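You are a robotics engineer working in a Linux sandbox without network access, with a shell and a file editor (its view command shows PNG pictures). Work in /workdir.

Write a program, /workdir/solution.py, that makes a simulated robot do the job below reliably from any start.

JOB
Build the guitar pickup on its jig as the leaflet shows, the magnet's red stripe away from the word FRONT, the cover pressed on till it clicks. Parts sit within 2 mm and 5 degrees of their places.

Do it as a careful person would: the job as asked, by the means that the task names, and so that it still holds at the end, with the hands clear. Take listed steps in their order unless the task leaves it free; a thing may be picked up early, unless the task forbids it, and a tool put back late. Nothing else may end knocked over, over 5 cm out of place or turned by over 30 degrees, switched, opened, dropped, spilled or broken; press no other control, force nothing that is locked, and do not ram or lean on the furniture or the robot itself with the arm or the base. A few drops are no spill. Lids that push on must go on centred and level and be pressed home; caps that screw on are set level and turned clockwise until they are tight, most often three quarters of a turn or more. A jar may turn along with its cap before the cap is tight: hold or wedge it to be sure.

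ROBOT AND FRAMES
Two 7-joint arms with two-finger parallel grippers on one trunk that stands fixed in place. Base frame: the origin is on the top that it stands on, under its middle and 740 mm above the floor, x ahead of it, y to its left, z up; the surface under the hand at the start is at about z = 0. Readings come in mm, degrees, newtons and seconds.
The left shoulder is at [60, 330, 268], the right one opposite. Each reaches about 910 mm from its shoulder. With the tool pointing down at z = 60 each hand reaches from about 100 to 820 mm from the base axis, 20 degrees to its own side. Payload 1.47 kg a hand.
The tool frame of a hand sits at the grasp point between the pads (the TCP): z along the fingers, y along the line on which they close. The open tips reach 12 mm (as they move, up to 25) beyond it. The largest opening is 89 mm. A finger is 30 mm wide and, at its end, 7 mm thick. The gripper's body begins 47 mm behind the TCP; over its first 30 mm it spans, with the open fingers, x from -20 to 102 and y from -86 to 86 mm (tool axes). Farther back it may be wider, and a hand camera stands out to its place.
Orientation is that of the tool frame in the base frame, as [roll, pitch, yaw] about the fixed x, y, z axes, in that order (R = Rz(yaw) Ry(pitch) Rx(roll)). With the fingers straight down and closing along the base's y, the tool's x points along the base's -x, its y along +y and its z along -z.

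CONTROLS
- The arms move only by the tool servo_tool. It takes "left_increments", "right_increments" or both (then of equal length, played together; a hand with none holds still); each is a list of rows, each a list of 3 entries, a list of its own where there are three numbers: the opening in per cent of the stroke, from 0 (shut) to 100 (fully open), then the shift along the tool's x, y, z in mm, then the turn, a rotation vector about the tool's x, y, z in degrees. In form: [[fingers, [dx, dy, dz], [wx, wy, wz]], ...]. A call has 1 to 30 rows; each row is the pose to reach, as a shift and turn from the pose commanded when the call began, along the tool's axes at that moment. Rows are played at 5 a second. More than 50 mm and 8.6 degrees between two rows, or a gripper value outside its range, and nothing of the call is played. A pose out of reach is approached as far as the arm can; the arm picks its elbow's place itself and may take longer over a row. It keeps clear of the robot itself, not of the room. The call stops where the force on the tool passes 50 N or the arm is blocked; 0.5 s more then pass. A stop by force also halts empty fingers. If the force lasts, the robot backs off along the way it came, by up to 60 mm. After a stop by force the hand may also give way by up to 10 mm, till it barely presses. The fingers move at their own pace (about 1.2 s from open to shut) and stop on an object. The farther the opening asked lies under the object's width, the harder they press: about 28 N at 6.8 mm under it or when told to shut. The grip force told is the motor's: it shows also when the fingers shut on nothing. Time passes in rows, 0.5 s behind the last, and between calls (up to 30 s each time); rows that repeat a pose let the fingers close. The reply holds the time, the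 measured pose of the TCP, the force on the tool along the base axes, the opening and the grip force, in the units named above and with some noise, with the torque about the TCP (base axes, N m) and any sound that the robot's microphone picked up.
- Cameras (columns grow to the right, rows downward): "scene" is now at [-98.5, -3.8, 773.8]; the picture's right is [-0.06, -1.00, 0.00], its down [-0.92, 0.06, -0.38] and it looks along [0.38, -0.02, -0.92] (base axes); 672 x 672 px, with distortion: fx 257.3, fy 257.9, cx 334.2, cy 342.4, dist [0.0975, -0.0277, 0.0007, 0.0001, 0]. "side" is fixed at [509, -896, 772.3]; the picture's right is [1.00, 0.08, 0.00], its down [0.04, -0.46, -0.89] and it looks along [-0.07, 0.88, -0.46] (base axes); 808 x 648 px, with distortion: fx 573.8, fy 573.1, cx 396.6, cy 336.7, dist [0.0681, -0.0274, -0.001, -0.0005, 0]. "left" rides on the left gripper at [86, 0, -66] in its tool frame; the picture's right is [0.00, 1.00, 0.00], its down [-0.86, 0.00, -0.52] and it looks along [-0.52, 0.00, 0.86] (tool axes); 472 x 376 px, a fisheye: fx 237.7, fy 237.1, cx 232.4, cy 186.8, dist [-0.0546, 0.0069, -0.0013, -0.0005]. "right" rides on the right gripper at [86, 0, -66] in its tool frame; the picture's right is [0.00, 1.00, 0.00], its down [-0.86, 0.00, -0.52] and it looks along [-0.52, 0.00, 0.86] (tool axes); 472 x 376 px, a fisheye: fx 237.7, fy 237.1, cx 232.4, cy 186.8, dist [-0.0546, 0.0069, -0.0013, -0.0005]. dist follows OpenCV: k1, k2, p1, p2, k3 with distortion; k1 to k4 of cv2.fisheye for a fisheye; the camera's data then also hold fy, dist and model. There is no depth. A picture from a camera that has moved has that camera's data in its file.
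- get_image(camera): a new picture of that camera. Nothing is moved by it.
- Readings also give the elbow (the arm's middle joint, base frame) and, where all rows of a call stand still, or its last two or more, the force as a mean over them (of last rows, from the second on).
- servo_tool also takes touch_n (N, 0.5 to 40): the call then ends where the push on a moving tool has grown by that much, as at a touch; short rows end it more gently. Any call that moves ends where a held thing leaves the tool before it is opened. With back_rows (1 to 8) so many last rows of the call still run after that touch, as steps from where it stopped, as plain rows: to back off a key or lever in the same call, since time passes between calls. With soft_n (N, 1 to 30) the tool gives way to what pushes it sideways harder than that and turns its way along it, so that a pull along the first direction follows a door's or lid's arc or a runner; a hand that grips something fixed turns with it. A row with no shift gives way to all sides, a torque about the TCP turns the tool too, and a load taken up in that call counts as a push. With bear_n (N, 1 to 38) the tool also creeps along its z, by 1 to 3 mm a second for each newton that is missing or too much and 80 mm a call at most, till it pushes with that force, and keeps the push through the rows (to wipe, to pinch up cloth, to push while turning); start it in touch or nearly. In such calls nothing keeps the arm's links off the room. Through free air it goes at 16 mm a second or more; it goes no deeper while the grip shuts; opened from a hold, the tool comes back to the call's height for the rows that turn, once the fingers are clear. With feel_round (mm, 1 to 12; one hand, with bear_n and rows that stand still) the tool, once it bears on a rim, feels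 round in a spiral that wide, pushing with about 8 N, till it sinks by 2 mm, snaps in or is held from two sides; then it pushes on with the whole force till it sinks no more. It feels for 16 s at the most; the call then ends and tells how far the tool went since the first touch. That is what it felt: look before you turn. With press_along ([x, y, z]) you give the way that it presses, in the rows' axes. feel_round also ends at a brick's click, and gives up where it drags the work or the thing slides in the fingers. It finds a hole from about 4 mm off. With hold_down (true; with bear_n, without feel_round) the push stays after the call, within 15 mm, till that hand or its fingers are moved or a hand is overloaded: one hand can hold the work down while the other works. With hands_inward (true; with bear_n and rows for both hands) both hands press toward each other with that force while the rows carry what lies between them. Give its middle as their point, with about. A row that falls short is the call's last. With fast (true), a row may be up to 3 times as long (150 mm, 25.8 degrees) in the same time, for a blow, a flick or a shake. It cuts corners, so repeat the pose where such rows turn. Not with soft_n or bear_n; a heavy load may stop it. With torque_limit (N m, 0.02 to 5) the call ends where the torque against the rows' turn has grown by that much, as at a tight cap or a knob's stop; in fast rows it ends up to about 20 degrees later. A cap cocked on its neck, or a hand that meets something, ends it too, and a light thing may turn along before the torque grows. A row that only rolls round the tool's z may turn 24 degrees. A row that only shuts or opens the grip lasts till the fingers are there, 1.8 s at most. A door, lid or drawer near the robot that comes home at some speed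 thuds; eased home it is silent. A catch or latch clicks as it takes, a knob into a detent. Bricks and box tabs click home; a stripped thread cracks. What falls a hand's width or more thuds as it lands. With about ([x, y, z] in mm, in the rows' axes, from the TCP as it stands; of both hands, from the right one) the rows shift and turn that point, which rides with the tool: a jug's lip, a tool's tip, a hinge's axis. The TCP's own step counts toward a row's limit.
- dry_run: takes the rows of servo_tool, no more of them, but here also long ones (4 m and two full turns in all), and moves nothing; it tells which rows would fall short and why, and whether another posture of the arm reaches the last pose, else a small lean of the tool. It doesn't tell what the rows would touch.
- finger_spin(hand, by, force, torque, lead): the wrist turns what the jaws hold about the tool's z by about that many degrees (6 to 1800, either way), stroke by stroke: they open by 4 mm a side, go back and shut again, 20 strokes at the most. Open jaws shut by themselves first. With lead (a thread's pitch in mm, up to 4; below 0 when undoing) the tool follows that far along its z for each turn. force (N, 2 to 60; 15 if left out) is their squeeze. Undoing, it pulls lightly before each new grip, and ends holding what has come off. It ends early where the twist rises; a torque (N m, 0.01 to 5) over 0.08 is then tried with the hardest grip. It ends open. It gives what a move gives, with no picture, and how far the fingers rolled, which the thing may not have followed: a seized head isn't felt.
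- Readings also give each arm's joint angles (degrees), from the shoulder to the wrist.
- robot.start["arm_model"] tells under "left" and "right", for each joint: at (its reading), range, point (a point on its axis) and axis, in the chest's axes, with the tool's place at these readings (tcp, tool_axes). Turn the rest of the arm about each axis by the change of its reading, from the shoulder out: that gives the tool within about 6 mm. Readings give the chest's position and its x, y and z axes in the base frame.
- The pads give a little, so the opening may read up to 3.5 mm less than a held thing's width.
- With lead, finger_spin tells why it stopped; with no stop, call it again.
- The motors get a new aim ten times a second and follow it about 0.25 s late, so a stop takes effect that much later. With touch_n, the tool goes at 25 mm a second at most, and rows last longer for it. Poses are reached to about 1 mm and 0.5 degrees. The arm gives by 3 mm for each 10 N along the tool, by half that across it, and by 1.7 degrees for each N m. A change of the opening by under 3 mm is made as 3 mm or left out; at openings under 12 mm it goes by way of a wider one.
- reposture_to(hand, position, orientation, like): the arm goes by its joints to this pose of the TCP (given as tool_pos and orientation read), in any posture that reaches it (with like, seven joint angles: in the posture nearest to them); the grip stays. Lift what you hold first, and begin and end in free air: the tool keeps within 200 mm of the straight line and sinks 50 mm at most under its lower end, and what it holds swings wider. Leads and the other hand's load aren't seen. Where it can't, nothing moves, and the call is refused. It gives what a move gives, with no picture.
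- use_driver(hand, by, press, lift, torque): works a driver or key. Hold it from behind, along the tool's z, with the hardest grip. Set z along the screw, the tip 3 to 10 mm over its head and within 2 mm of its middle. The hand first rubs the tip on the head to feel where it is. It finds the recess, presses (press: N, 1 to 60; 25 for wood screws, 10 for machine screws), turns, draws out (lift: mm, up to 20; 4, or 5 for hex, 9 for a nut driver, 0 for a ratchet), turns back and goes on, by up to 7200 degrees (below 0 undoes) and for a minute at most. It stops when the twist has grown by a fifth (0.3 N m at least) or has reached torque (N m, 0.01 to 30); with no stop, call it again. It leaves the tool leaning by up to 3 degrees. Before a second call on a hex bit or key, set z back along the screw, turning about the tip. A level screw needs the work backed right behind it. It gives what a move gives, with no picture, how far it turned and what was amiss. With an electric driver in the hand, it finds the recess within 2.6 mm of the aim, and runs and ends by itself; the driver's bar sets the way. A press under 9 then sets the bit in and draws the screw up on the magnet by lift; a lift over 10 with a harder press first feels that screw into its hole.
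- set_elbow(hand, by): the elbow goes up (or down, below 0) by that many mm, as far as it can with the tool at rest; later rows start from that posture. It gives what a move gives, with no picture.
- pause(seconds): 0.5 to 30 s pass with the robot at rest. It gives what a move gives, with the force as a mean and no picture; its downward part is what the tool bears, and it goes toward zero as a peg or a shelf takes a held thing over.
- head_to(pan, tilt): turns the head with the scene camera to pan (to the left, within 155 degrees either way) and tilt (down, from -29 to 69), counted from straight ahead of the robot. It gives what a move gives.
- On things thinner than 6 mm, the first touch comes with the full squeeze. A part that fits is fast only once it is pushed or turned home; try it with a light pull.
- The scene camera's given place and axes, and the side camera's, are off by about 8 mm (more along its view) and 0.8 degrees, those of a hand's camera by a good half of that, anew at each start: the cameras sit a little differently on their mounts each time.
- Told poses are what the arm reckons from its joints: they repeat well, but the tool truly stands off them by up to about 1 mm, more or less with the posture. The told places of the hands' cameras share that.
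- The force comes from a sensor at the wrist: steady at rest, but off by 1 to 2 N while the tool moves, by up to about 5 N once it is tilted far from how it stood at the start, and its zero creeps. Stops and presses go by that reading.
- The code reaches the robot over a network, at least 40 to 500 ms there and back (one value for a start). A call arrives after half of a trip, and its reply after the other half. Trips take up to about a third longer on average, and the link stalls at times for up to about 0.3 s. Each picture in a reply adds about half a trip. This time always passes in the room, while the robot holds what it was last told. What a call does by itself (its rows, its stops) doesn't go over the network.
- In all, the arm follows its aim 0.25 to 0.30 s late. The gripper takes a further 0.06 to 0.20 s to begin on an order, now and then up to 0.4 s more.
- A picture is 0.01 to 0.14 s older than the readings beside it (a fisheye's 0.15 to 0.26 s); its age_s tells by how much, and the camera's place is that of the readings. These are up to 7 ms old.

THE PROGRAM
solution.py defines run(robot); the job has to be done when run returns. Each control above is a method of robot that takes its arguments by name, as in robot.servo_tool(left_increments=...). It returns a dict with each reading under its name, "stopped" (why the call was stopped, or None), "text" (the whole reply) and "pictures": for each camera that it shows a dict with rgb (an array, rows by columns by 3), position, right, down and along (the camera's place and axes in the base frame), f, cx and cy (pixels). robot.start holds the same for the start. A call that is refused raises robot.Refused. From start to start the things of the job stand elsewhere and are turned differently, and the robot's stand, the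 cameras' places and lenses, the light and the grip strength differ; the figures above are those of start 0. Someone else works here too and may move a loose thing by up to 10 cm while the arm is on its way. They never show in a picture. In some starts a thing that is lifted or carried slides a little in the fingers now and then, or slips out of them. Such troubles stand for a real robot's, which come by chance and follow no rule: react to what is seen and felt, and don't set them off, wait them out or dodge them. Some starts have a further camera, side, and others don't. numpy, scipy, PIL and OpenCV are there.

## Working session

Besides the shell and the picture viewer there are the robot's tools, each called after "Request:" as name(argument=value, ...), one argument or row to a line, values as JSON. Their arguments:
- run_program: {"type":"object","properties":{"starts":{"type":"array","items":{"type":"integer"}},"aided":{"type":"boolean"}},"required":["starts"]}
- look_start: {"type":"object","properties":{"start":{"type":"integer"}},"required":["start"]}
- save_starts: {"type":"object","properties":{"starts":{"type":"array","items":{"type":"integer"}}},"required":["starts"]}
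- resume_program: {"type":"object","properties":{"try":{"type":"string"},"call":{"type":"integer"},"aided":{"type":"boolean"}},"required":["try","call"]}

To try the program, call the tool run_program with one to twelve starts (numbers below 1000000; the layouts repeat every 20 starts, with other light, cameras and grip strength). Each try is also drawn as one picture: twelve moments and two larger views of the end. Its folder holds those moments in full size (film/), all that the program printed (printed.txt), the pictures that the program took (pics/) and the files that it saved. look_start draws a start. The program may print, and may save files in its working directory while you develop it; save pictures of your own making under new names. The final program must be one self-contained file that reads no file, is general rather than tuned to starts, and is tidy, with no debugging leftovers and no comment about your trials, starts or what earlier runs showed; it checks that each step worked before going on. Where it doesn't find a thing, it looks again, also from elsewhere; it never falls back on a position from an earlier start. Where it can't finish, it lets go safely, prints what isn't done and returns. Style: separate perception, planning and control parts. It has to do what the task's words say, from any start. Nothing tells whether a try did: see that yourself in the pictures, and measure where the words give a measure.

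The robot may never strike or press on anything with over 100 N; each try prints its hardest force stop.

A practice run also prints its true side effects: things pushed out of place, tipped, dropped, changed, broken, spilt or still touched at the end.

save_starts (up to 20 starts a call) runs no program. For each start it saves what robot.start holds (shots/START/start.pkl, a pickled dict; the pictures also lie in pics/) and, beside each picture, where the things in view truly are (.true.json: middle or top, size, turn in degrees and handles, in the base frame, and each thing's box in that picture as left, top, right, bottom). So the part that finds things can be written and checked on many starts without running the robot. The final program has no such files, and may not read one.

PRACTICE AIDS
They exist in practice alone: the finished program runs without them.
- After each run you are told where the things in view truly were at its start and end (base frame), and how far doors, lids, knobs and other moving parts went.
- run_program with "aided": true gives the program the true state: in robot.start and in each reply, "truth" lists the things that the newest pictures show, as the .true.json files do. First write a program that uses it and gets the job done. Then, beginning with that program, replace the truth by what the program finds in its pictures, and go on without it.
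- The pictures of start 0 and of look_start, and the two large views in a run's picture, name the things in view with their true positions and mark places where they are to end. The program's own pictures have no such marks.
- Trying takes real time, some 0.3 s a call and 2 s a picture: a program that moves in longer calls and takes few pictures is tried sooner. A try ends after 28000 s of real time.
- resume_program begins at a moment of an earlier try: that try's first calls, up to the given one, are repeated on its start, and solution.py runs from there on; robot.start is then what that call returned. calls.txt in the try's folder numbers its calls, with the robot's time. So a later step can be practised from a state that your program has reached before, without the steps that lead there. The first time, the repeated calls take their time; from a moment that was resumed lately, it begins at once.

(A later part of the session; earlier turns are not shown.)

```bash
cd /workdir/dev; cat p5_control.py; cat d3.py; cat sm.py lg.py
```

```text
# ======================================================================================== control

class Hand:
    """One arm with its gripper and camera. Its poses are in the frame that the calibration makes common."""

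    def __init__(self, robot, side):
        self.robot, self.side, self.state = robot, side, robot.start
        self.arm = Arm(robot.start["arm_model"][side]["point"][0])
        self.outward = 1 if side == "left" else -1
        self.home = pointing_down(300, 420 * self.outward, 280, -90 * self.outward)
        self.eye = Eye(inv(self.told) @ camera_pose(robot.start["pictures"][side]))
        self.asked, self.load, self.heard = FULL_OPENING, None, ""

    def read(self, name):
        return self.state[f"{self.side}_{name}"]

    @property
    def told(self):
        return frame(Rotation.from_euler("xyz", self.read("orientation"), degrees=True).as_matrix(), self.read("tool_pos"))

    @property
    def pose(self):
        return self.eye.shift @ self.told

    @property
    def opening(self):
        return self.read("gripper_width")

    @property
    def force(self):
        return np.array(self.read("force"))

    @property
    def at_home(self):
        return gap(self.pose, self.home)[0] < 20

    def holds(self, width):
        return abs(self.opening - width) < 3.5 and self.read("gripper_force") > 5

    def rows(self, poses):
        here, percent = inv(self.pose), float(np.clip(100 * self.asked / FULL_OPENING, 0, 100))
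        changes = (untwist(here @ pose).tolist() for pose in poses)
        return {f"{self.side}_increments": [[percent, change[:3], change[3:]] for change in changes]}

    def play(self, poses, **options):
        """Plays the poses as one call and tells why it stopped, if it did."""
        try:
            self.state = self.robot.servo_tool(**self.rows(poses), **options)
        except self.robot.Refused as refusal:
            raise Trouble(f"the {self.side} arm refused a move: {refusal}") from refusal
        self.heard += str(self.state.get("heard", ""))
        return self.state["stopped"]

    def can_follow(self, way):
        """Asks the robot whether the arm gets along a way."""
        poses = [pose for a, b in zip(way, way[1:]) for pose in self.arm.between(a, b, 200, 50)]
        try:
            return "short" not in self.robot.dry_run(**self.rows(poses[:30]))["text"]
        except self.robot.Refused:
            return False

    def follow(self, way, step=35):
        for start, end in zip(way, way[1:]):
            poses = self.arm.between(start, end, step, 7.5) if norm(end - start) > 1 else []
            for begin in range(0, len(poses), 18):
                chunk = poses[begin:begin + 18]
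                stopped = self.play(chunk + chunk[-1:])
                if stopped or gap(self.pose, chunk[-1])[0] > 8:
                    raise Trouble(f"the {self.side} hand did not get through ({stopped})")

    def line(self, goal, step=8.0, **options):
        """Moves straight to a pose nearby, and tells why it stopped, if it did."""
        start = self.pose
        change = untwist(inv(start) @ goal)
        count = math.ceil(min(max(norm(change[:3]) / step, norm(change[3:]) / 6, 1), 29))
        return self.play([start @ twist(*change * min(k / count, 1)) for k in range(1, count + 2)], **options)

    def unwind(self):
        """Lifts the hand a little and rolls the wrist away from the stop that it is nearer to."""
        model = self.robot.start["arm_model"][self.side]
        sense = np.dot(model["axis"][6], model["tool_axes"][2])
        self.line(twist(-20, 0, 20) @ self.pose @ twist(rz=-math.copysign(70, sense * self.read("joint angles")[6])))

    def grip(self, opening):
        if abs(opening - self.asked) > 0.5:
            self.asked = opening
            self.play([self.pose] * 5)

    def lower(self, goal, direction, limit=3.0):
        """Steps along the direction to the goal, correcting sideways; tells whether it was pushed back first."""
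        rest = self.force
        for _ in range(40):
            here = self.pose
            miss = goal[:3, 3] - here[:3, 3]
            left = miss @ direction
            if left < 0.7:
                return False
            step = 0.45 * (miss - left * direction) + direction * left / max(1, round(left / 1.5 - 0.2))
            turn = 0.45 * untwist(inv(here) @ goal)[3:]
            if self.play([twist(*step) @ here @ twist(0, 0, 0, *turn)]) or (rest - self.force) @ direction > limit:
                return True
        return True

    def look(self):
        picture = self.robot.get_image(camera=self.side)["pictures"][self.side]
        return View(picture, self.eye, self.told, self.opening)


class Builder:
    """Does the job, checking each step and trying again where one has not worked."""

    ATTEMPTS = 10

    def __init__(self, robot):
        self.hands = [Hand(robot, "right"), Hand(robot, "left")]
        self.lead = self.hands[0]
        self.scene, self.clicked = Scene(), False

    # ---- getting about

    def way(self, hand, goal, opening=None):
        boxes = hand_boxes(hand.opening if opening is None else opening)
        boxes, margin = (boxes, 12) if hand.load is None else (np.vstack([boxes, hand.load.box]), 8)
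        return hand.arm.route(hand.pose, goal, boxes, Obstacles(self.scene), self.scene.jig[:3, 3], margin)

    def travel(self, hand, goal):
        way = self.way(hand, goal)
        if way is None:
            raise Trouble(f"there is no clear way for the {hand.side} hand")
        hand.follow(way, 35 if hand.load is None else 15)

    def park(self, hand):
        if not hand.at_home:
            self.travel(hand, hand.home)

    def make_room(self, hand):
        for other in self.hands:
            if other is not hand:
                self.park(other)

    def reach(self, offer):
        """Takes a hand to the start of the best option that it can carry out; returns both, or None."""
        offers = {hand: sorted(offer(hand)) for hand in self.hands}
        able = [hand for hand in self.hands if offers[hand]]
        for hand in sorted(able, key=lambda hand: offers[hand][0].cost + 45 * (hand is not self.lead)):
            self.make_room(hand)
            failed = []
            for option in offers[hand]:
                if len(failed) > 20 or any(option.resembles(other) for other in failed):
                    continue
                narrow = option.opening < FULL_OPENING
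                way = self.way(hand, option.poses[0], option.opening if narrow else None)
                if way and hand.can_follow(way + [hand.arm.coordinates(pose) for pose in option.poses[1:]]):
                    if narrow:
                        hand.grip(option.opening)
                    hand.follow(way)
                    hand.grip(option.opening)
                    self.lead = hand
                    return hand, option
                failed.append(option)
        return None

    def look_at(self, point, stances, count):
        """Pictures of a point from several sides."""
        views, obstacles = [], Obstacles(self.scene)
        while len(views) < count and self.reach(lambda hand: outlooks(hand.arm, hand.pose, point, stances, obstacles, views)):
            views.append(self.lead.look())
        return views

    # ---- getting to know the scene

    def find_jig(self):
        """Looks down with both hands, from one place after another, till the jig shows."""
        for hand in self.hands:
            hand.unwind()
        for x, y, z in ((220, 150, 230), (280, 130, 290), (200, 230, 290)):
            for hand in sorted(self.hands, key=lambda hand: hand.pose[1, 3] * hand.outward):
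                goal = pointing_down(x, y * hand.outward, z, 180)
                hand.follow([hand.arm.coordinates(hand.pose), hand.arm.coordinates(goal)])
            views = [hand.look() for hand in self.hands]
            self.scene.jig = find_jig(views)
            if self.scene.jig is not None:
                return views
        raise Trouble("the jig is not to be seen")

    def touch_jig(self, hand):
        """The height of the jig's foot as this arm tells it, from a touch on the pad."""
        tips, jig = tip_reach(20), self.scene.jig
        above = [jig @ pointing_down(0, 0, JIG_PAD + tips + 12, yaw) for yaw in (90, -90)]
        self.travel(hand, min(above, key=lambda pose: hand.arm.strain(pose) + abs(hand.arm.turn(pose) - hand.arm.turn(hand.pose))))
        hand.grip(20)
        start = hand.pose
        if not hand.line(twist(z=-18) @ start, 1.5, touch_n=3):
            raise Trouble("the jig's pad is not where it seems to be")
        height = hand.pose[2, 3] - tips - JIG_PAD
        hand.line(twist(z=10) @ start)
        hand.grip(FULL_OPENING)
        return height

    def calibrate(self, hand, overview):
        """Finds how the hand's camera sits and how the arm is off, from a round of pictures of the jig."""
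        self.make_room(hand)
        jig, views = self.scene.jig.copy(), [overview]
        jig[2, 3] = self.touch_jig(hand)
        for turn, back, z in ((135, 10, 82), (90, 0, 190), (45, 10, 82), (-45, 10, 82), (-90, 0, 190), (-135, 10, 82)):
            yaw = hand.arm.azimuth(jig[:3, 3]) - turn * hand.outward
            self.travel(hand, pointing_down(*jig[:2, 3], z, yaw) @ twist(back))
            views.append(hand.look())
        told = calibrate(JIG, jig, views)
        if hand is self.hands[0]:
            self.scene.move_jig(twist(*told[:2, 3], BOARD_TOP, rz=heading(told)))
        hand.eye.shift = twist(*(self.scene.jig - told)[:3, 3])
        if np.mean([agreement(JIG, self.scene.jig, view) for view in views]) < 0.55:
            raise Trouble(f"the {hand.side} camera's pictures do not agree")
        return [view for view in views if view.tool[2, 3] > 150]

    def survey(self):
        scene, overviews = self.scene, self.find_jig()
        for view in overviews:
            view.balance(board_grey(view, scene.jig))
        scene.sight_room(overviews)
        views = [view for hand, overview in zip(self.hands, overviews) for view in self.calibrate(hand, overview)]
        self.lead = self.hands[-1]
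        scene.sight_room(views)
        for part in (MAGNET, COVER, CREAM, BASEPLATE, BLACK):
            scene.seek(part, views)

    def find(self, part, near):
        """Looks for a part from higher up, first where it was last, then all round the jig."""
        views = self.look_at(near, WIDE, 2)
        places = [apply(self.scene.jig, np.array([x, y, 0])) for x, y in ((0, -90), (-150, 0), (0, 120), (150, 0))]
        while not (views and self.scene.seek(part, views)):
            if not places:
                raise Trouble(f"the {part.name} is not to be seen")
            views += self.look_at(places.pop(), WIDE, 2)

    def examine(self, part):
        """Measures a loose part from close by; it and its neighbours are looked for again if they have been moved."""
        scene = self.scene
        for lost in [other for other in PARTS if other not in scene.loose and other not in scene.fitted]:
            self.find(lost, scene.jig[:3, 3])
        for _ in range(4):
            point = scene.middle(part)
            costs = {hand: min([option.cost for option in fittings(hand.arm, scene, part)], default=1000) for hand in self.hands}
            self.lead = min(self.hands, key=lambda hand: costs[hand] + 10 * (hand is not self.lead))
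            views = self.look_at(point, CLOSE, 2)
            if len(views) == 2 and scene.measure(part, views):
                for other in scene.missing(views[-1]):
                    if other is not part:
                        self.find(other, scene.middle(other))
                return
            self.find(part, point)
        raise Trouble(f"the {part.name} cannot be made out")

    # ---- handling the parts

    def take(self, hand, move):
        """Grips the part that the hand stands over, and lifts it."""
        scene, part = self.scene, move.part
        if not scene.confirm(part, hand.look()):
            raise Trouble(f"the {part.name} has been moved")
        pose = scene.loose[part]
        grasp = pose @ move.tool
        if hand.line(grasp @ twist(z=-5), 2.5, touch_n=6):
            raise Trouble(f"the fingers met something above the {part.name}")
        hand.lower(grasp, grasp[:3, 2])
        if gap(hand.pose, grasp)[0] > 2.2:
            raise Trouble(f"the fingers met something beside the {part.name}")
        hand.grip(max(move.width - 8, 0))
        if not hand.holds(move.width):
            raise Trouble(f"the fingers missed the {part.name}")
        hand.load = Load(part, scene.loose.pop(part), hand.look())
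        lowest = apply(hand.pose, corners(hand.load.box))[:, 2].min()
        if hand.line(twist(z=max(38 - lowest, part.entry + 4)) @ hand.pose, 4):
            raise Trouble(f"the {part.name} did not come up")

    def lay(self, hand, target):
        goal = target @ inv(hand.load.pose)
        self.travel(hand, twist(z=25) @ goal)
        if not hand.line(twist(z=8) @ goal, 2.5, touch_n=5):
            hand.lower(twist(z=-4) @ goal, -UP, 2.0)

    def insert(self, hand, move):
        """Lowers the part over its guides; where it stands on them, lifts it and aims a little aside."""
        scene, load, part = self.scene, hand.load, move.part
        turn, above = inv(scene.seat(part)) @ move.target, twist(z=part.entry + 6)
        self.travel(hand, above @ move.target @ inv(load.pose))
        misses = []
        while len(misses) < 7:
            view = hand.look()
            if not (hand.holds(move.width) and load.follow(view)):
                raise Trouble(f"the {part.name} has slipped")
            scene.sight_jig([view], [(part.shape, hand.pose @ load.pose)])
            target = scene.seat(part) @ turn
            centred = target @ inv(load.pose)
            goal = centred @ twist(*next_aim(misses))
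            hand.line(twist(z=part.entry + 4) @ goal)
            hand.lower(twist(z=-2.5) @ goal, -UP)
            if (hand.pose @ load.pose - target)[2, 3] < part.slack:
                return
            misses.append((inv(centred) @ hand.pose)[:2, 3])
            hand.line(twist(z=(above @ goal - hand.pose)[2, 3]) @ hand.pose, 3)
        raise Trouble(f"the {part.name} does not go in")

    def release(self, hand, opening):
        """Opens the fingers and draws them back; what they held is then expected where it was let go."""
        if hand.load is not None:
            self.scene.loose[hand.load.part], hand.load = hand.pose @ hand.load.pose, None
        hand.grip(opening)
        hand.line(hand.pose @ twist(z=-28), 6)

    def carry_out(self, hand, move):
        origin = self.scene.loose[move.part]
        try:
            self.take(hand, move)
            if move.fits:
                self.insert(hand, move)
            else:
                self.lay(hand, move.target)
        except Trouble:
            if hand.load is not None and hand.holds(move.width):
                self.put_back(hand, origin)
            raise
        finally:
            self.release(hand, move.opening)

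    def put_back(self, hand, origin):
        """Sets the load down where it came from or, failing that, straight below."""
        try:
            self.lay(hand, origin)
        except Trouble:
            hand.line(twist(z=-apply(hand.pose, corners(hand.load.box))[:, 2].min()) @ hand.pose, 3, touch_n=4)

    def start_move(self, part):
        """Takes a hand to the part: to fit it, else to lay it handier, else to take a neighbour out of its way."""
        scene = self.scene
        neighbours = sorted((other for other in scene.loose if other is not part),
                            key=lambda other: norm(scene.middle(other) - scene.middle(part)))
        found = (self.reach(lambda hand: fittings(hand.arm, scene, part)) or
                 self.reach(lambda hand: layings(hand.arm, scene, part)))
        for other in neighbours[:2]:
            if not found and norm(scene.middle(other) - scene.middle(part)) < 90:
                self.examine(other)
                found = self.reach(lambda hand: layings(hand.arm, scene, other))
        if not found:
            raise Trouble(f"the {part.name} lies out of the hands' reach")
        return found[0], found[1].move

    def touch_down(self, spot, opening):
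        """Sets the finger tips down on a spot, with the pads along its x axis; returns the hand and its aim."""
        poses = [spot @ pointing_down(0, 0, tip_reach(opening), yaw) for yaw in (0, 180)]
        found = self.reach(lambda hand: [Option(hand.arm.strain(pose), [twist(z=15) @ pose, pose], opening)
                                         for pose in poses if hand.arm.strain(pose) < math.inf])
        if not found:
            raise Trouble("the jig lies out of the hands' reach")
        hand, on = found[0], found[1].poses[-1]
        hand.line(twist(z=7) @ on)
        hand.lower(twist(z=-3) @ on, -UP, 2.0)
        return hand, on

    def stroke_magnet(self, end):
        """Slides the magnet off the stop that its end lies on, with the finger tips on its top."""
        top = self.scene.seat(MAGNET) @ twist(end, 0, 7)
        hand = self.touch_down(top, 0)[0]
        start = hand.pose
        hand.play([twist(*(-end * way * top[:3, 0])) @ start for way in (0, 0, 0, 1.2, 2.4, 3.6, 3.6)], bear_n=5)
        hand.line(twist(z=25) @ hand.pose, 5)

    def check(self, part):
        """Looks whether the part sits in its place; if it does not, it counts as loose there."""
        for _ in range(3):
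            views = self.look_at(apply(self.scene.seat(part), part.shape.middle), CLOSE, 2)
            offset = self.scene.offset(part, views) if views else None
            if offset is not None and (abs(offset) < part.tolerance).all():
                return self.scene.note_fitted(part, views)
            self.scene.loose[part] = self.scene.seat(part) @ twist(*([] if offset is None else offset))
            if part is not MAGNET or offset is None or abs(offset[1]) > 1.5 or abs(offset[4]) < 1.5:
                break
            self.stroke_magnet(-np.sign(offset[4]))
        raise Trouble(f"the {part.name} does not sit right")

    def press_cover(self):
        """Presses on the cover's long rims with the finger tips till it clicks."""
        hand, aim = self.touch_down(self.scene.pose(COVER) @ twist(z=COVER.shape.bounds[1, 2] + 1), 24)
        hand.heard = ""
        for force in (24, 31, 38):
            hand.play([twist(z=(hand.pose - aim)[2, 3]) @ aim] * 4, bear_n=force)
            self.clicked = self.clicked or "snap" in hand.heard
            if self.clicked:
                break
        hand.line(twist(z=30) @ hand.pose, 4)
        self.check(COVER)
        if not self.clicked:
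            raise Trouble("the cover has not clicked")

    def fit(self, part):
        for _ in range(self.ATTEMPTS):
            try:
                if part not in self.scene.fitted:
                    self.examine(part)
                    hand, move = self.start_move(part)
                    self.carry_out(hand, move)
                    if not move.fits:
                        continue
                    self.check(part)
                if part is COVER:
                    self.press_cover()
                return
            except Trouble as trouble:
                print(f"Trying again: {trouble}.")
        raise Trouble(f"the {part.name} could not be fitted")

    def build(self):
        try:
            self.survey()
            for part in PARTS:
                self.fit(part)
        except Trouble as trouble:
            undone = [f"the {part.name} is not fitted" for part in PARTS if part not in self.scene.fitted]
            print(f"Gave up, as {trouble}. Not done: {', '.join(undone + ['the cover is not pressed home'])}.")
        else:
            print("The pickup is built, and its cover has clicked.")
        if self.scene.jig is not None:
            for hand in self.hands:
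                self.park(hand)


def run(robot):
    Builder(robot).build()

# ---- development logging
import pickle, time as _time, traceback as _tb
np.set_printoptions(suppress=True, precision=2, linewidth=220)
_LOG=dict(shots=[]); _T0=_time.time(); _N=[0]; _STATE=[None]
def _show(T): return np.round(np.r_[T[:3,3],Rotation.from_matrix(T[:3,:3]).as_euler('xyz',degrees=True)],1)
_F=open('log.txt','w')
def _p(*a): print(f'[{_N[0]} {_time.time()-_T0:.0f}s]',*a,flush=True,file=_F)
_print=print
def print(*a,**k):
    _print(*a,**k)
    if 'file' not in k: _print('>>>',*a,file=_F,flush=True)
def _wrap(cls,name,after=None,before=None):
    f=getattr(cls,name)
    def g(*a,**k):
        if before: before(*a,**k)
        r=f(*a,**k)
        if after: after(r,*a,**k)
        return r
    setattr(cls,name,g)
_NAMES={'baseplate':'pickup baseplate','magnet':'bar magnet','black bobbin':'black coil bobbin','cream bobbin':'cream coil bobbin','cover':'pickup cover'}
def _tr(part):
    for t in (_STATE[0] or []):
        if t['name']==_NAMES[part.name]: return f"true {t['centre']} y{t['yaw']} t{t['tilt']}"
    return ''
def _played(r,h,poses,**k):
    _N[0]+=1
    if r and 'touch_n' not in k or h.state.get('heard'): _p('  play',h.side,'stopped',r,'heard',h.state.get('heard'),_show(h.pose),h.force)
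    elif r: _p('  touch',h.side,_show(h.pose),h.force)
    if 'bear_n' in k: _p('  bear',k,_show(h.pose),h.force)
_wrap(Hand,'play',_played)
def _dry(r,h,way):
    _N[0]+=1
    if not r: _p('  dry run fails',h.side,way[-1])
_wrap(Hand,'can_follow',_dry)
def _look(self):
    o=self.robot.get_image(camera=self.side); p=o['pictures'][self.side]; _N[0]+=1; _STATE[0]=o.get('truth')
    v=View(p,self.eye,self.told,self.opening); v.id=len(_LOG['shots'])
    _LOG['shots'].append(dict(p,side=self.side,tool=self.told,opening=self.opening,truth=o.get('truth'),call=_N[0]))
    return v
Hand.look=_look
def _ids(views): return [v.id for v in views]
def _pose(s,p): return (_show(s.pose(p)),) if p in s.loose or p in s.fitted else ()
_wrap(Scene,'seek',lambda r,s,p,v:_p('seek',p.name,r,_ids(v),*_pose(s,p),_tr(p)))
_wrap(Scene,'measure',lambda r,s,p,v:_p('measure',p.name,r,_ids(v),*_pose(s,p),[round(s.shows(p,s.pose(p),w),2) for w in v],_tr(p)))
_wrap(Scene,'confirm',lambda r,s,p,v:_p('confirm',p.name,r,v.id,*_pose(s,p),round(s.shows(p,s.pose(p),v),2),_tr(p)))
_wrap(Scene,'missing',lambda r,s,v:r and _p('missing',[p.name for p in r],v.id))
_wrap(Scene,'sight_jig',lambda r,s,v,o=():_p('  jig',_ids(v),_show(s.jig)))
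_wrap(Scene,'sight_room',lambda r,s,v:_p('room',_show(s.jig),_show(s.board),s.leaflet and (_show(s.leaflet[0]),s.leaflet[1])))
def _seated(r,s,p,v):
    seat=s.seat(p); o=s.things(p); pose=refine(p.shape,seat,v,[2,2,2,3,3,3],(4,3,2,2,1.5),o)
    _p('offset',p.name,r is not None,_ids(v),untwist(inv(seat)@pose),[round(s.shows(p,pose,w),2) for w in v],np.array([colouring(w,p.shape,pose,pose[None],o)[0] for w in v]),_tr(p))
_wrap(Scene,'offset',_seated)
_wrap(Load,'__init__',lambda r,l,p,pose,v:_p('  load',v.id,_show(l.pose),'unbound',_show(l.unbound),'prior',_show(inv(v.tool)@pose),round(l.fit(v,l.SIDEWAYS,(1.5,))[0],2)))
_wrap(Load,'follow',lambda r,l,v:_p('  follow',r,v.id,_show(l.pose),'unbound',_show(l.fit(v,l.ANY_WAY,(3,2,1.5))[1]),'side',_show(l.fit(v,l.SIDEWAYS,(3,2,1.5))[1]),round(l.fit(v,l.SIDEWAYS,(3,2,1.5))[0],2),_tr(l.part)))
_wrap(Builder,'calibrate',lambda r,b,h,o:_p('calibrated',h.side,_show(h.eye.mount),untwist(h.eye.shift)[:3],h.eye.grey))
_wrap(Builder,'start_move',lambda r,b,p:_p('MOVE',r[0].side,r[1].part.name,'fit' if r[1].fits else 'LAY',_show(r[1].tool),r[1].opening,'to',_show(r[1].target)))
_wrap(Builder,'find',None,lambda b,p,n:_p('find',p.name,n))
_wrap(Builder,'release',None,lambda b,h,o:_p('  release',_show(h.pose@h.load.pose) if h.load else None,h.opening,h.read('gripper_force')))
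_wrap(Hand,'lower',lambda r,h,g,d,l=3:_p('  lower',r,untwist(inv(g)@h.pose),h.force,h.opening))
def run(robot):
    b=Builder(robot)
    try: b.build()
    except Exception: print(_tb.format_exc())
    _LOG['eyes']={h.side:(h.eye.mount,h.eye.shift,h.eye.grey) for h in b.hands}
    _LOG['scene']=dict(jig=b.scene.jig,board=b.scene.board,leaflet=b.scene.leaflet,rest=b.scene.rest,fitted={p.name:v for p,v in b.scene.fitted.items()},loose={p.name:v for p,v in b.scene.loose.items()})
    pickle.dump(_LOG,open('log.pkl','wb')); _p('END t',b.lead.state['t'])
import sys,glob,re
import numpy as np
def arrs(l): return [np.array(a.replace(',',' ').split(),float) for a in re.findall(r'\[([-\d\s.,e+]+)\]',l[l.index(']')+1:])]
for f in sorted(glob.glob(f'/workdir/runs/{sys.argv[1]}*/log.txt')):
    L=open(f).read().split('\n'); out=[]; part=''; last=None; moves=[]; offs=[]
    for l in L:
        if not l: continue
        show=l.startswith('>>>') and 'is built' not in l or not l.startswith(('[','>>>'))
        if 'MOVE' in l: part=l.split()[4]; moves.append(l.split()[3][0]+':'+part[:3]+('*' if 'LAY' in l else ''))
        if ' load ' in l: last=arrs(l)[0]
        if ' follow ' in l:
            a=arrs(l)[0]; show=show or 'False' in l or (abs(a-last)>0.01).any()
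            if show: l=l+f' was {last}'
            last=a
        if ' lower True' in l and arrs(l)[0][2]<(-6.6 if part=='magnet' else -5.5): show=True
        if ' play ' in l and 'heard snap' not in l: show=True
        if re.search(r'(seek|measure|confirm|offset) [a-z ]+ False|missing|find ',l): show=True
        if ' offset ' in l and 'magnet' in l: offs.append(str(arrs(l)[1][[0,2,4]]))
        if show: out.append('    '+re.sub(r'\s+',' ',l)[:int(sys.argv[2]) if len(sys.argv)>2 else 200])
    print(f.split('/')[3],'OK' if any('is built' in l for l in L) else 'FAIL',' '.join(moves),'mag',*offs,'dry',sum('dry run' in l for l in L),'bear',sum(' bear ' in l for l in L),L[-2][:32])
    if out: print('\n'.join(out[:int(sys.argv[3]) if len(sys.argv)>3 else 14]))
exec(open('/workdir/dev/lib.py').read())
PT={p.name.split()[0]:p for p in PARTS}
def loadlog(run):
    L=pickle.load(open(glob.glob(f'/workdir/runs/{run}*/log.pkl')[0],'rb'))
    eyes={s:Eye(*e) for s,e in L['eyes'].items()}
    V=[View(s,eyes[s['side']],s['tool'],s['opening']) for s in L['shots']]
    for v,s in zip(V,L['shots']): v.truth={t['name']:t for t in s['truth'] or []}; v.call=s['call']
    S=Scene(); c=L['scene']; S.jig,S.board,S.leaflet,S.rest=c['jig'],c['board'],c['leaflet'],c['rest']
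    S.fitted={PT[n.split()[0]]:v for n,v in c['fitted'].items()}; S.loose={PT[n.split()[0]]:v for n,v in c['loose'].items()}
    return V,S
def crop(v,point,r=45,size=380,things=(),gain=1.2):
    c=v.project(np.array([point],float))[0]; k=r*237/norm(v.camera[:3,3]-point)
    box=np.r_[np.maximum(c-k,0),c+k].astype(int)
    return overlay(v,list(things) or [(JIG,twist(*point))],box=box,dots=bool(things),size=size,gain=gain)
```

```bash
cd /workdir; grep -v "dry run" runs/024_start25/log.txt | cut -c1-230 | sed -n 1,120p
```

```text
[6 6s] room [294.  -10.2   9.   -0.    0.  -89.6] [292.7 -10.6   0.    0.    0.  -89.8] (array([497. , -19.5,   0. ,   0. ,   0. , -94.4]), np.float64(424.44000000000005))
[10 10s]   touch right [ 295.5  -10.1   60.2  179.9    0.  -179.9] [0.1 0.1 0.4]
[24 23s] calibrated right [ 88.6  -0.3 -62.4 -31.7   0.   90.4] [0.  0.  0.3] [156.83 166.98 163.1 ]
[29 28s]   touch left [294.2 -10.6  60.1 180.   -0.2 179.8] [ 0.  -0.1  0.9]
[43 39s] calibrated left [ 81.2  -2.2 -64.8 -31.2   0.   89.7] [ 0.24 -0.5   0.4 ] [133.52 139.04 133.26]
[43 41s] room [294.8 -10.6   9.    0.    0.  -90.3] [294.9 -10.6  -0.    0.    0.  -90.2] (array([500.3, -13.5,   0. ,   0. ,   0. , -94.6]), np.float64(423.0))
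[43 56s] seek magnet True [0, 3, 6, 1, 9, 12] [340.6 129.2  16.8   0.4  -0.2  90. ] true [340.0, 130.0, 20.0] y90.0 t0
[43 76s] seek cover True [0, 3, 6, 1, 9, 12] [ 311.1 -210.7    9.4   -0.     0.   145.4] true [312.0, -210.0, 19.0] y146.0 t0
[43 102s] seek cream bobbin True [0, 3, 6, 1, 9, 12] [ 158.3  102.5   11.3 -176.8    0.7  116.4] true [158.0, 103.0, 6.0] y-64.0 t0
[43 132s] seek baseplate True [0, 3, 6, 1, 9, 12] [ 232.2  160.     9.3    0.3   -0.1 -126.7] true [232.0, 161.0, 20.0] y-127.0 t0
[43 162s] seek black bobbin True [0, 3, 6, 1, 9, 12] [ 433.1 -101.2   -0.3   -0.8   -0.1  -63.4] true [433.0, -100.0, 6.0] y-63.0 t0
[51 186s] measure baseplate True [14, 15] [ 232.2  160.4    9.     0.     0.  -127. ] [0.89, 0.84] true [232.0, 161.0, 20.0] y-127.0 t0
[54 189s] MOVE right baseplate fit [  0.    0.   29.2 180.    0.  180. ] 39.9 to [294.8 -10.6  27.    0.    0.  -90.3]
[55 189s] confirm baseplate True 16 [ 232.1  160.3    9.     0.     0.  -127.1] 0.84 true [232.0, 161.0, 20.0] y-127.0 t0
[59 191s]   lower False [-0.02  0.02 -0.34  0.3  -0.2  -0.35] [0.2 0.1 0.1] 39.6
[61 193s]   load 17 [  -0.1    0.2   29.4 -179.7   -0.  -179.8] unbound [   0.6    0.2   28.8 -179.6   -0.3 -179.8] prior [   0.2    0.1   29.4 -179.7   -0.2 -179.6] 0.84
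[65 197s]   follow True 18 [  -0.1    0.2   29.4 -179.7   -0.  -179.8] unbound [   0.1    0.3   29.2 -179.5   -0.1 -179.8] side [  -0.1    0.2   29.4 -179.7    0.  -179.8] 0.86 true [294.0, -10.0, 53.0] y-90.0 t0
[65 197s]   jig [18] [294.8 -10.6   9.   -0.   -0.  -90.1]
[76 203s]   lower True [ 0.25  0.46 -2.4   0.38 -0.06  0.23] [-1.1 -2.7  8.2] 31.7
[76 203s]   release [295.1 -10.4  26.9  -0.4  -0.1 -90.3] 31.7 27.1
[85 209s]   jig [19, 20] [294.9 -10.8   9.   -0.   -0.  -90.3]
[85 209s] offset baseplate True [19, 20] [-0.53 -0.09  0.54 -0.08  0.08 -0.04] [0.87, 0.89] [0.59 0.6 ] true [295.0, -10.0, 38.0] y-90.0 t0
[91 222s] measure magnet True [21, 22] [340.3 129.6  17.5  -0.   -0.   89.5] [0.99, 0.95] true [340.0, 130.0, 20.0] y90.0 t0
[94 224s] MOVE right magnet fit [  0.    0.   27.3 180.    0.    0. ] 18.3 to [294.6 -10.5  36.3  -0.   -0.  -90.4]
[95 225s] confirm magnet True 23 [340.1 129.6  17.5  -0.   -0.   88.9] 0.91 true [340.0, 130.0, 20.0] y90.0 t0
[99 226s]   lower False [-0.32 -0.14 -0.66  0.1   0.1  -0.01] [ 0.1  0.1 -0.3] 18.7
[100 227s]   release None 0.0 22.0
>>> Trying again: the fingers missed the magnet.
[109 239s] measure magnet True [24, 25] [339.  129.7  17.1  -0.   -0.   89.4] [0.96, 0.99] true [339.0, 130.0, 20.0] y90.0 t0
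[112 241s] MOVE right magnet fit [  0.    0.   27.3 180.    0.    0. ] 18.3 to [294.6 -10.5  36.3  -0.   -0.  -90.4]
[113 242s] confirm magnet True 26 [338.9 129.5  17.1  -0.   -0.   89.2] 0.91 true [339.0, 130.0, 20.0] y90.0 t0
[117 244s]   lower False [-0.06 -0.34  0.52 -0.2   0.   -0.24] [ 0.4  0.4 -0.1] 18.7
[119 246s]   load 27 [   0.1    0.2   26.9 -179.8    0.     0.7] unbound [  -0.1    0.2   27.1 -179.8   -0.1    0.7] prior [   0.1    0.1   26.9 -179.8   -0.     0.2] 0.92
[123 251s]   play right stopped stopped in row 3 (right hand): the held thing left the tool; the commanded pose is now the measured one heard None [300.5  10.   81.9 179.9   0.2 -63.5] [-0.2  0.   0.3]
[123 251s]   release [300.3   9.9  55.    0.1   0.2 -64.2] 1.2 0.0
>>> Trying again: the right hand did not get through (stopped in row 3 (right hand): the held thing left the tool; the commanded pose is now the measured one).
[132 262s] measure magnet False [28, 29] [300.3   9.9  55.    0.1   0.2 -64.2] [0.15, 0.21] true [326.0, 48.0, 30.0] y-73.0 t180
[132 262s] find magnet [300.26   9.92  57.39]
[138 277s] seek magnet True [30, 31] [431.6 -98.8  12.8 -23.7  -1.  116.6] true [326.0, 48.0, 30.0] y-73.0 t180
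[145 298s] measure magnet True [32, 33] [439.6 -99.2   6.3  84.9   0.3 -62.9] [0.82, 0.79] true [326.0, 48.0, 30.0] y-73.0 t180
[151 319s] measure black bobbin True [34, 35] [ 433.2 -100.9    0.     0.     0.   -63.1] [0.82, 0.93] true [433.0, -100.0, 6.0] y-63.0 t0
[176 337s] MOVE right black bobbin LAY [  0.    7.   26.2 180.    0.   90. ] 66 to [ 364.6 -138.7    9.     0.     0.   -90.2]
[177 338s] confirm black bobbin True 36 [ 432.8 -100.8    0.    -0.     0.   -63.6] 0.94 true [433.0, -100.0, 6.0] y-63.0 t0
[181 340s]   lower False [-0.17 -0.19 -0.19  0.2   0.1   0.1 ] [-0.1  0.   0. ] 65.5
[183 342s]   load 37 [ -6.9   0.2  26.7 179.7   0.2  89.4] unbound [ -6.8   0.3  26.5 179.4   0.5  89.1] prior [ -7.    0.5  26.7 179.9   0.2  89.9] 0.89
[192 350s]   lower True [-0.04  0.07 -4.18 -0.02  0.13 -0.06] [-0.4 -1.2  2.9] 57.6
[192 350s]   release [ 364.6 -138.8    9.2    0.1   -0.   -90.1] 57.6 26.9
[201 360s] measure magnet True [38, 39] [ 407.3  -95.8   10.5 -134.9    0.   -90.1] [0.97, 0.73] true [326.0, 48.0, 30.0] y-73.0 t180
[204 365s] MOVE right magnet LAY [ -0.  -21.6  -5.4   0.   70.   90. ] 57.7 to [ 243.6 -141.7   14.1  -90.    -0.    89.8]
[205 366s] confirm magnet True 40 [ 408.6  -94.7   10.5 -134.9    0.   -89.6] 0.41 true [326.0, 48.0, 30.0] y-73.0 t180
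[209 367s]   lower False [-0.85  0.27 -0.48 -0.26  0.13 -0.  ] [0.2 0.1 0. ] 57.6
[210 368s]   release None 41.5 0.1
>>> Trying again: the fingers missed the magnet.
[219 379s] measure magnet True [41, 42] [412.6 -73.3   9.  -68.2   0.1  89.7] [0.49, 0.81] true [326.0, 48.0, 30.0] y-73.0 t180
[223 384s] MOVE right magnet LAY [ -0.  -22.1   2.4 -90.  -90.    0. ] 57.7 to [ 260.3 -119.9   14.1  -90.     0.   -90.2]
[224 385s] confirm magnet True 43 [411.6 -72.8   9.  -68.2   0.1  90.1] 0.44 true [326.0, 48.0, 30.0] y-73.0 t180
[228 387s]   lower False [ 0.05 -0.08 -0.26  0.06  0.35 -0.14] [0.1 0.1 0.1] 57.6
[229 388s]   release None 41.5 0.1
>>> Trying again: the fingers missed the magnet.
[238 409s] measure magnet True [44, 45] [ 411.4  -86.3    6.5 -121.4   -0.4   89.9] [0.73, 0.61] true [326.0, 48.0, 30.0] y-73.0 t180
[244 428s] measure black bobbin True [46, 47] [ 364.9 -138.6    9.     0.     0.    89.5] [0.92, 0.85] true [365.0, -138.0, 15.0] y-90.0 t0
[244 428s] missing ['magnet'] 47
[244 428s] find magnet [409.42 -86.29   5.27]
[251 441s] seek magnet True [48, 49] [ 552.8 -192.3   10.   132.8   -0.4  -94.4] true [326.0, 48.0, 30.0] y-73.0 t180
[255 448s] MOVE right black bobbin LAY [  0.    0.   24.2 180.    0.  -90. ] 66 to [ 244.5 -138.3    9.    -0.    -0.    89.8]
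[256 448s] confirm black bobbin True 50 [ 365.  -138.7    9.     0.     0.    89.5] 0.95 true [365.0, -138.0, 15.0] y-90.0 t0
[260 450s]   lower False [-0.95 -0.7   0.    0.1   0.    0.23] [-0.1  0.1 -0.2] 65.5
[262 452s]   load 51 [  -0.5    0.3   24.4 -179.3    0.   -90.2] unbound [  -0.5    0.3   24.4 -179.1    0.   -90.1] prior [   0.7    0.7   24.4 -179.5    0.   -90.2] 0.92
[271 459s]   lower True [ 0.29 -0.3  -3.99 -0.    0.04  0.26] [-0.2  0.   1.4] 57.6
[271 459s]   release [ 244.8 -138.     9.    -0.    -0.    89.6] 57.6 27.1
[285 473s] measure magnet True [52, 53] [ 557.2 -171.5   17.3 -108.9   30.8  -47.7] [0.69, 0.72] true [326.0, 48.0, 30.0] y-73.0 t180
>>> Trying again: the magnet lies out of the hands' reach.
[295 483s] measure magnet True [54, 55] [ 554.8 -177.3   15.5  110.7  -24.7  130.1] [0.47, 0.71] true [326.0, 48.0, 30.0] y-73.0 t180
>>> Trying again: the magnet lies out of the hands' reach.
[304 494s] measure magnet True [56, 57] [ 569.1 -174.2   17.4  -64.8  -34.   127.6] [0.75, 0.98] true [326.0, 48.0, 30.0] y-73.0 t180
>>> Trying again: the magnet lies out of the hands' reach.
[314 508s] measure magnet False [58, 59] [ 569.1 -174.2   17.4  -64.8  -34.   127.6] [0.0, 0.15] true [326.0, 48.0, 30.0] y-73.0 t180
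[314 508s] find magnet [ 567.75 -175.95   18.21]
[320 517s] seek magnet True [60, 61] [ 538.3   95.5   13.4   98.2  -17.7 -105.7] true [326.0, 48.0, 30.0] y-73.0 t180
[328 527s] measure magnet False [62, 63] [ 538.3   95.5   13.4   98.2  -17.7 -105.7] [0.08, 0.2] true [326.0, 48.0, 30.0] y-73.0 t180
[328 527s] find magnet [536.07  96.05  13.11]
[335 540s] seek magnet True [64, 65] [508.   21.3   5.5 -92.    1.6  86.3] true [326.0, 48.0, 30.0] y-73.0 t180
[344 551s] measure magnet False [66, 67] [508.   21.3   5.5 -92.    1.6  86.3] [0.25, 0.47] true [326.0, 48.0, 30.0] y-73.0 t180
[344 551s] find magnet [505.61  21.49   5.37]
[352 561s] seek magnet True [68, 69] [ 572.6   61.8   16.6 -108.1   28.4   65.1] true [326.0, 48.0, 30.0] y-73.0 t180
[361 573s] measure magnet False [70, 71] [ 572.6   61.8   16.6 -108.1   28.4   65.1] [0.63, 0.19] true [326.0, 48.0, 30.0] y-73.0 t180
[361 573s] find magnet [570.48  62.39  15.96]
[373 583s] seek magnet True [72, 73] [ 267.5 -125.4   16.9   33.    14.2 -108.4] true [326.0, 48.0, 30.0] y-73.0 t180
>>> Trying again: the magnet cannot be made out.
>>> Gave up, as the magnet could not be fitted. Not done: the magnet is not fitted, the black bobbin is not fitted, the cream bobbin is not fitted, the cover is not fitted, the cover is not pressed home.
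[374 584s] END t 639.6
```

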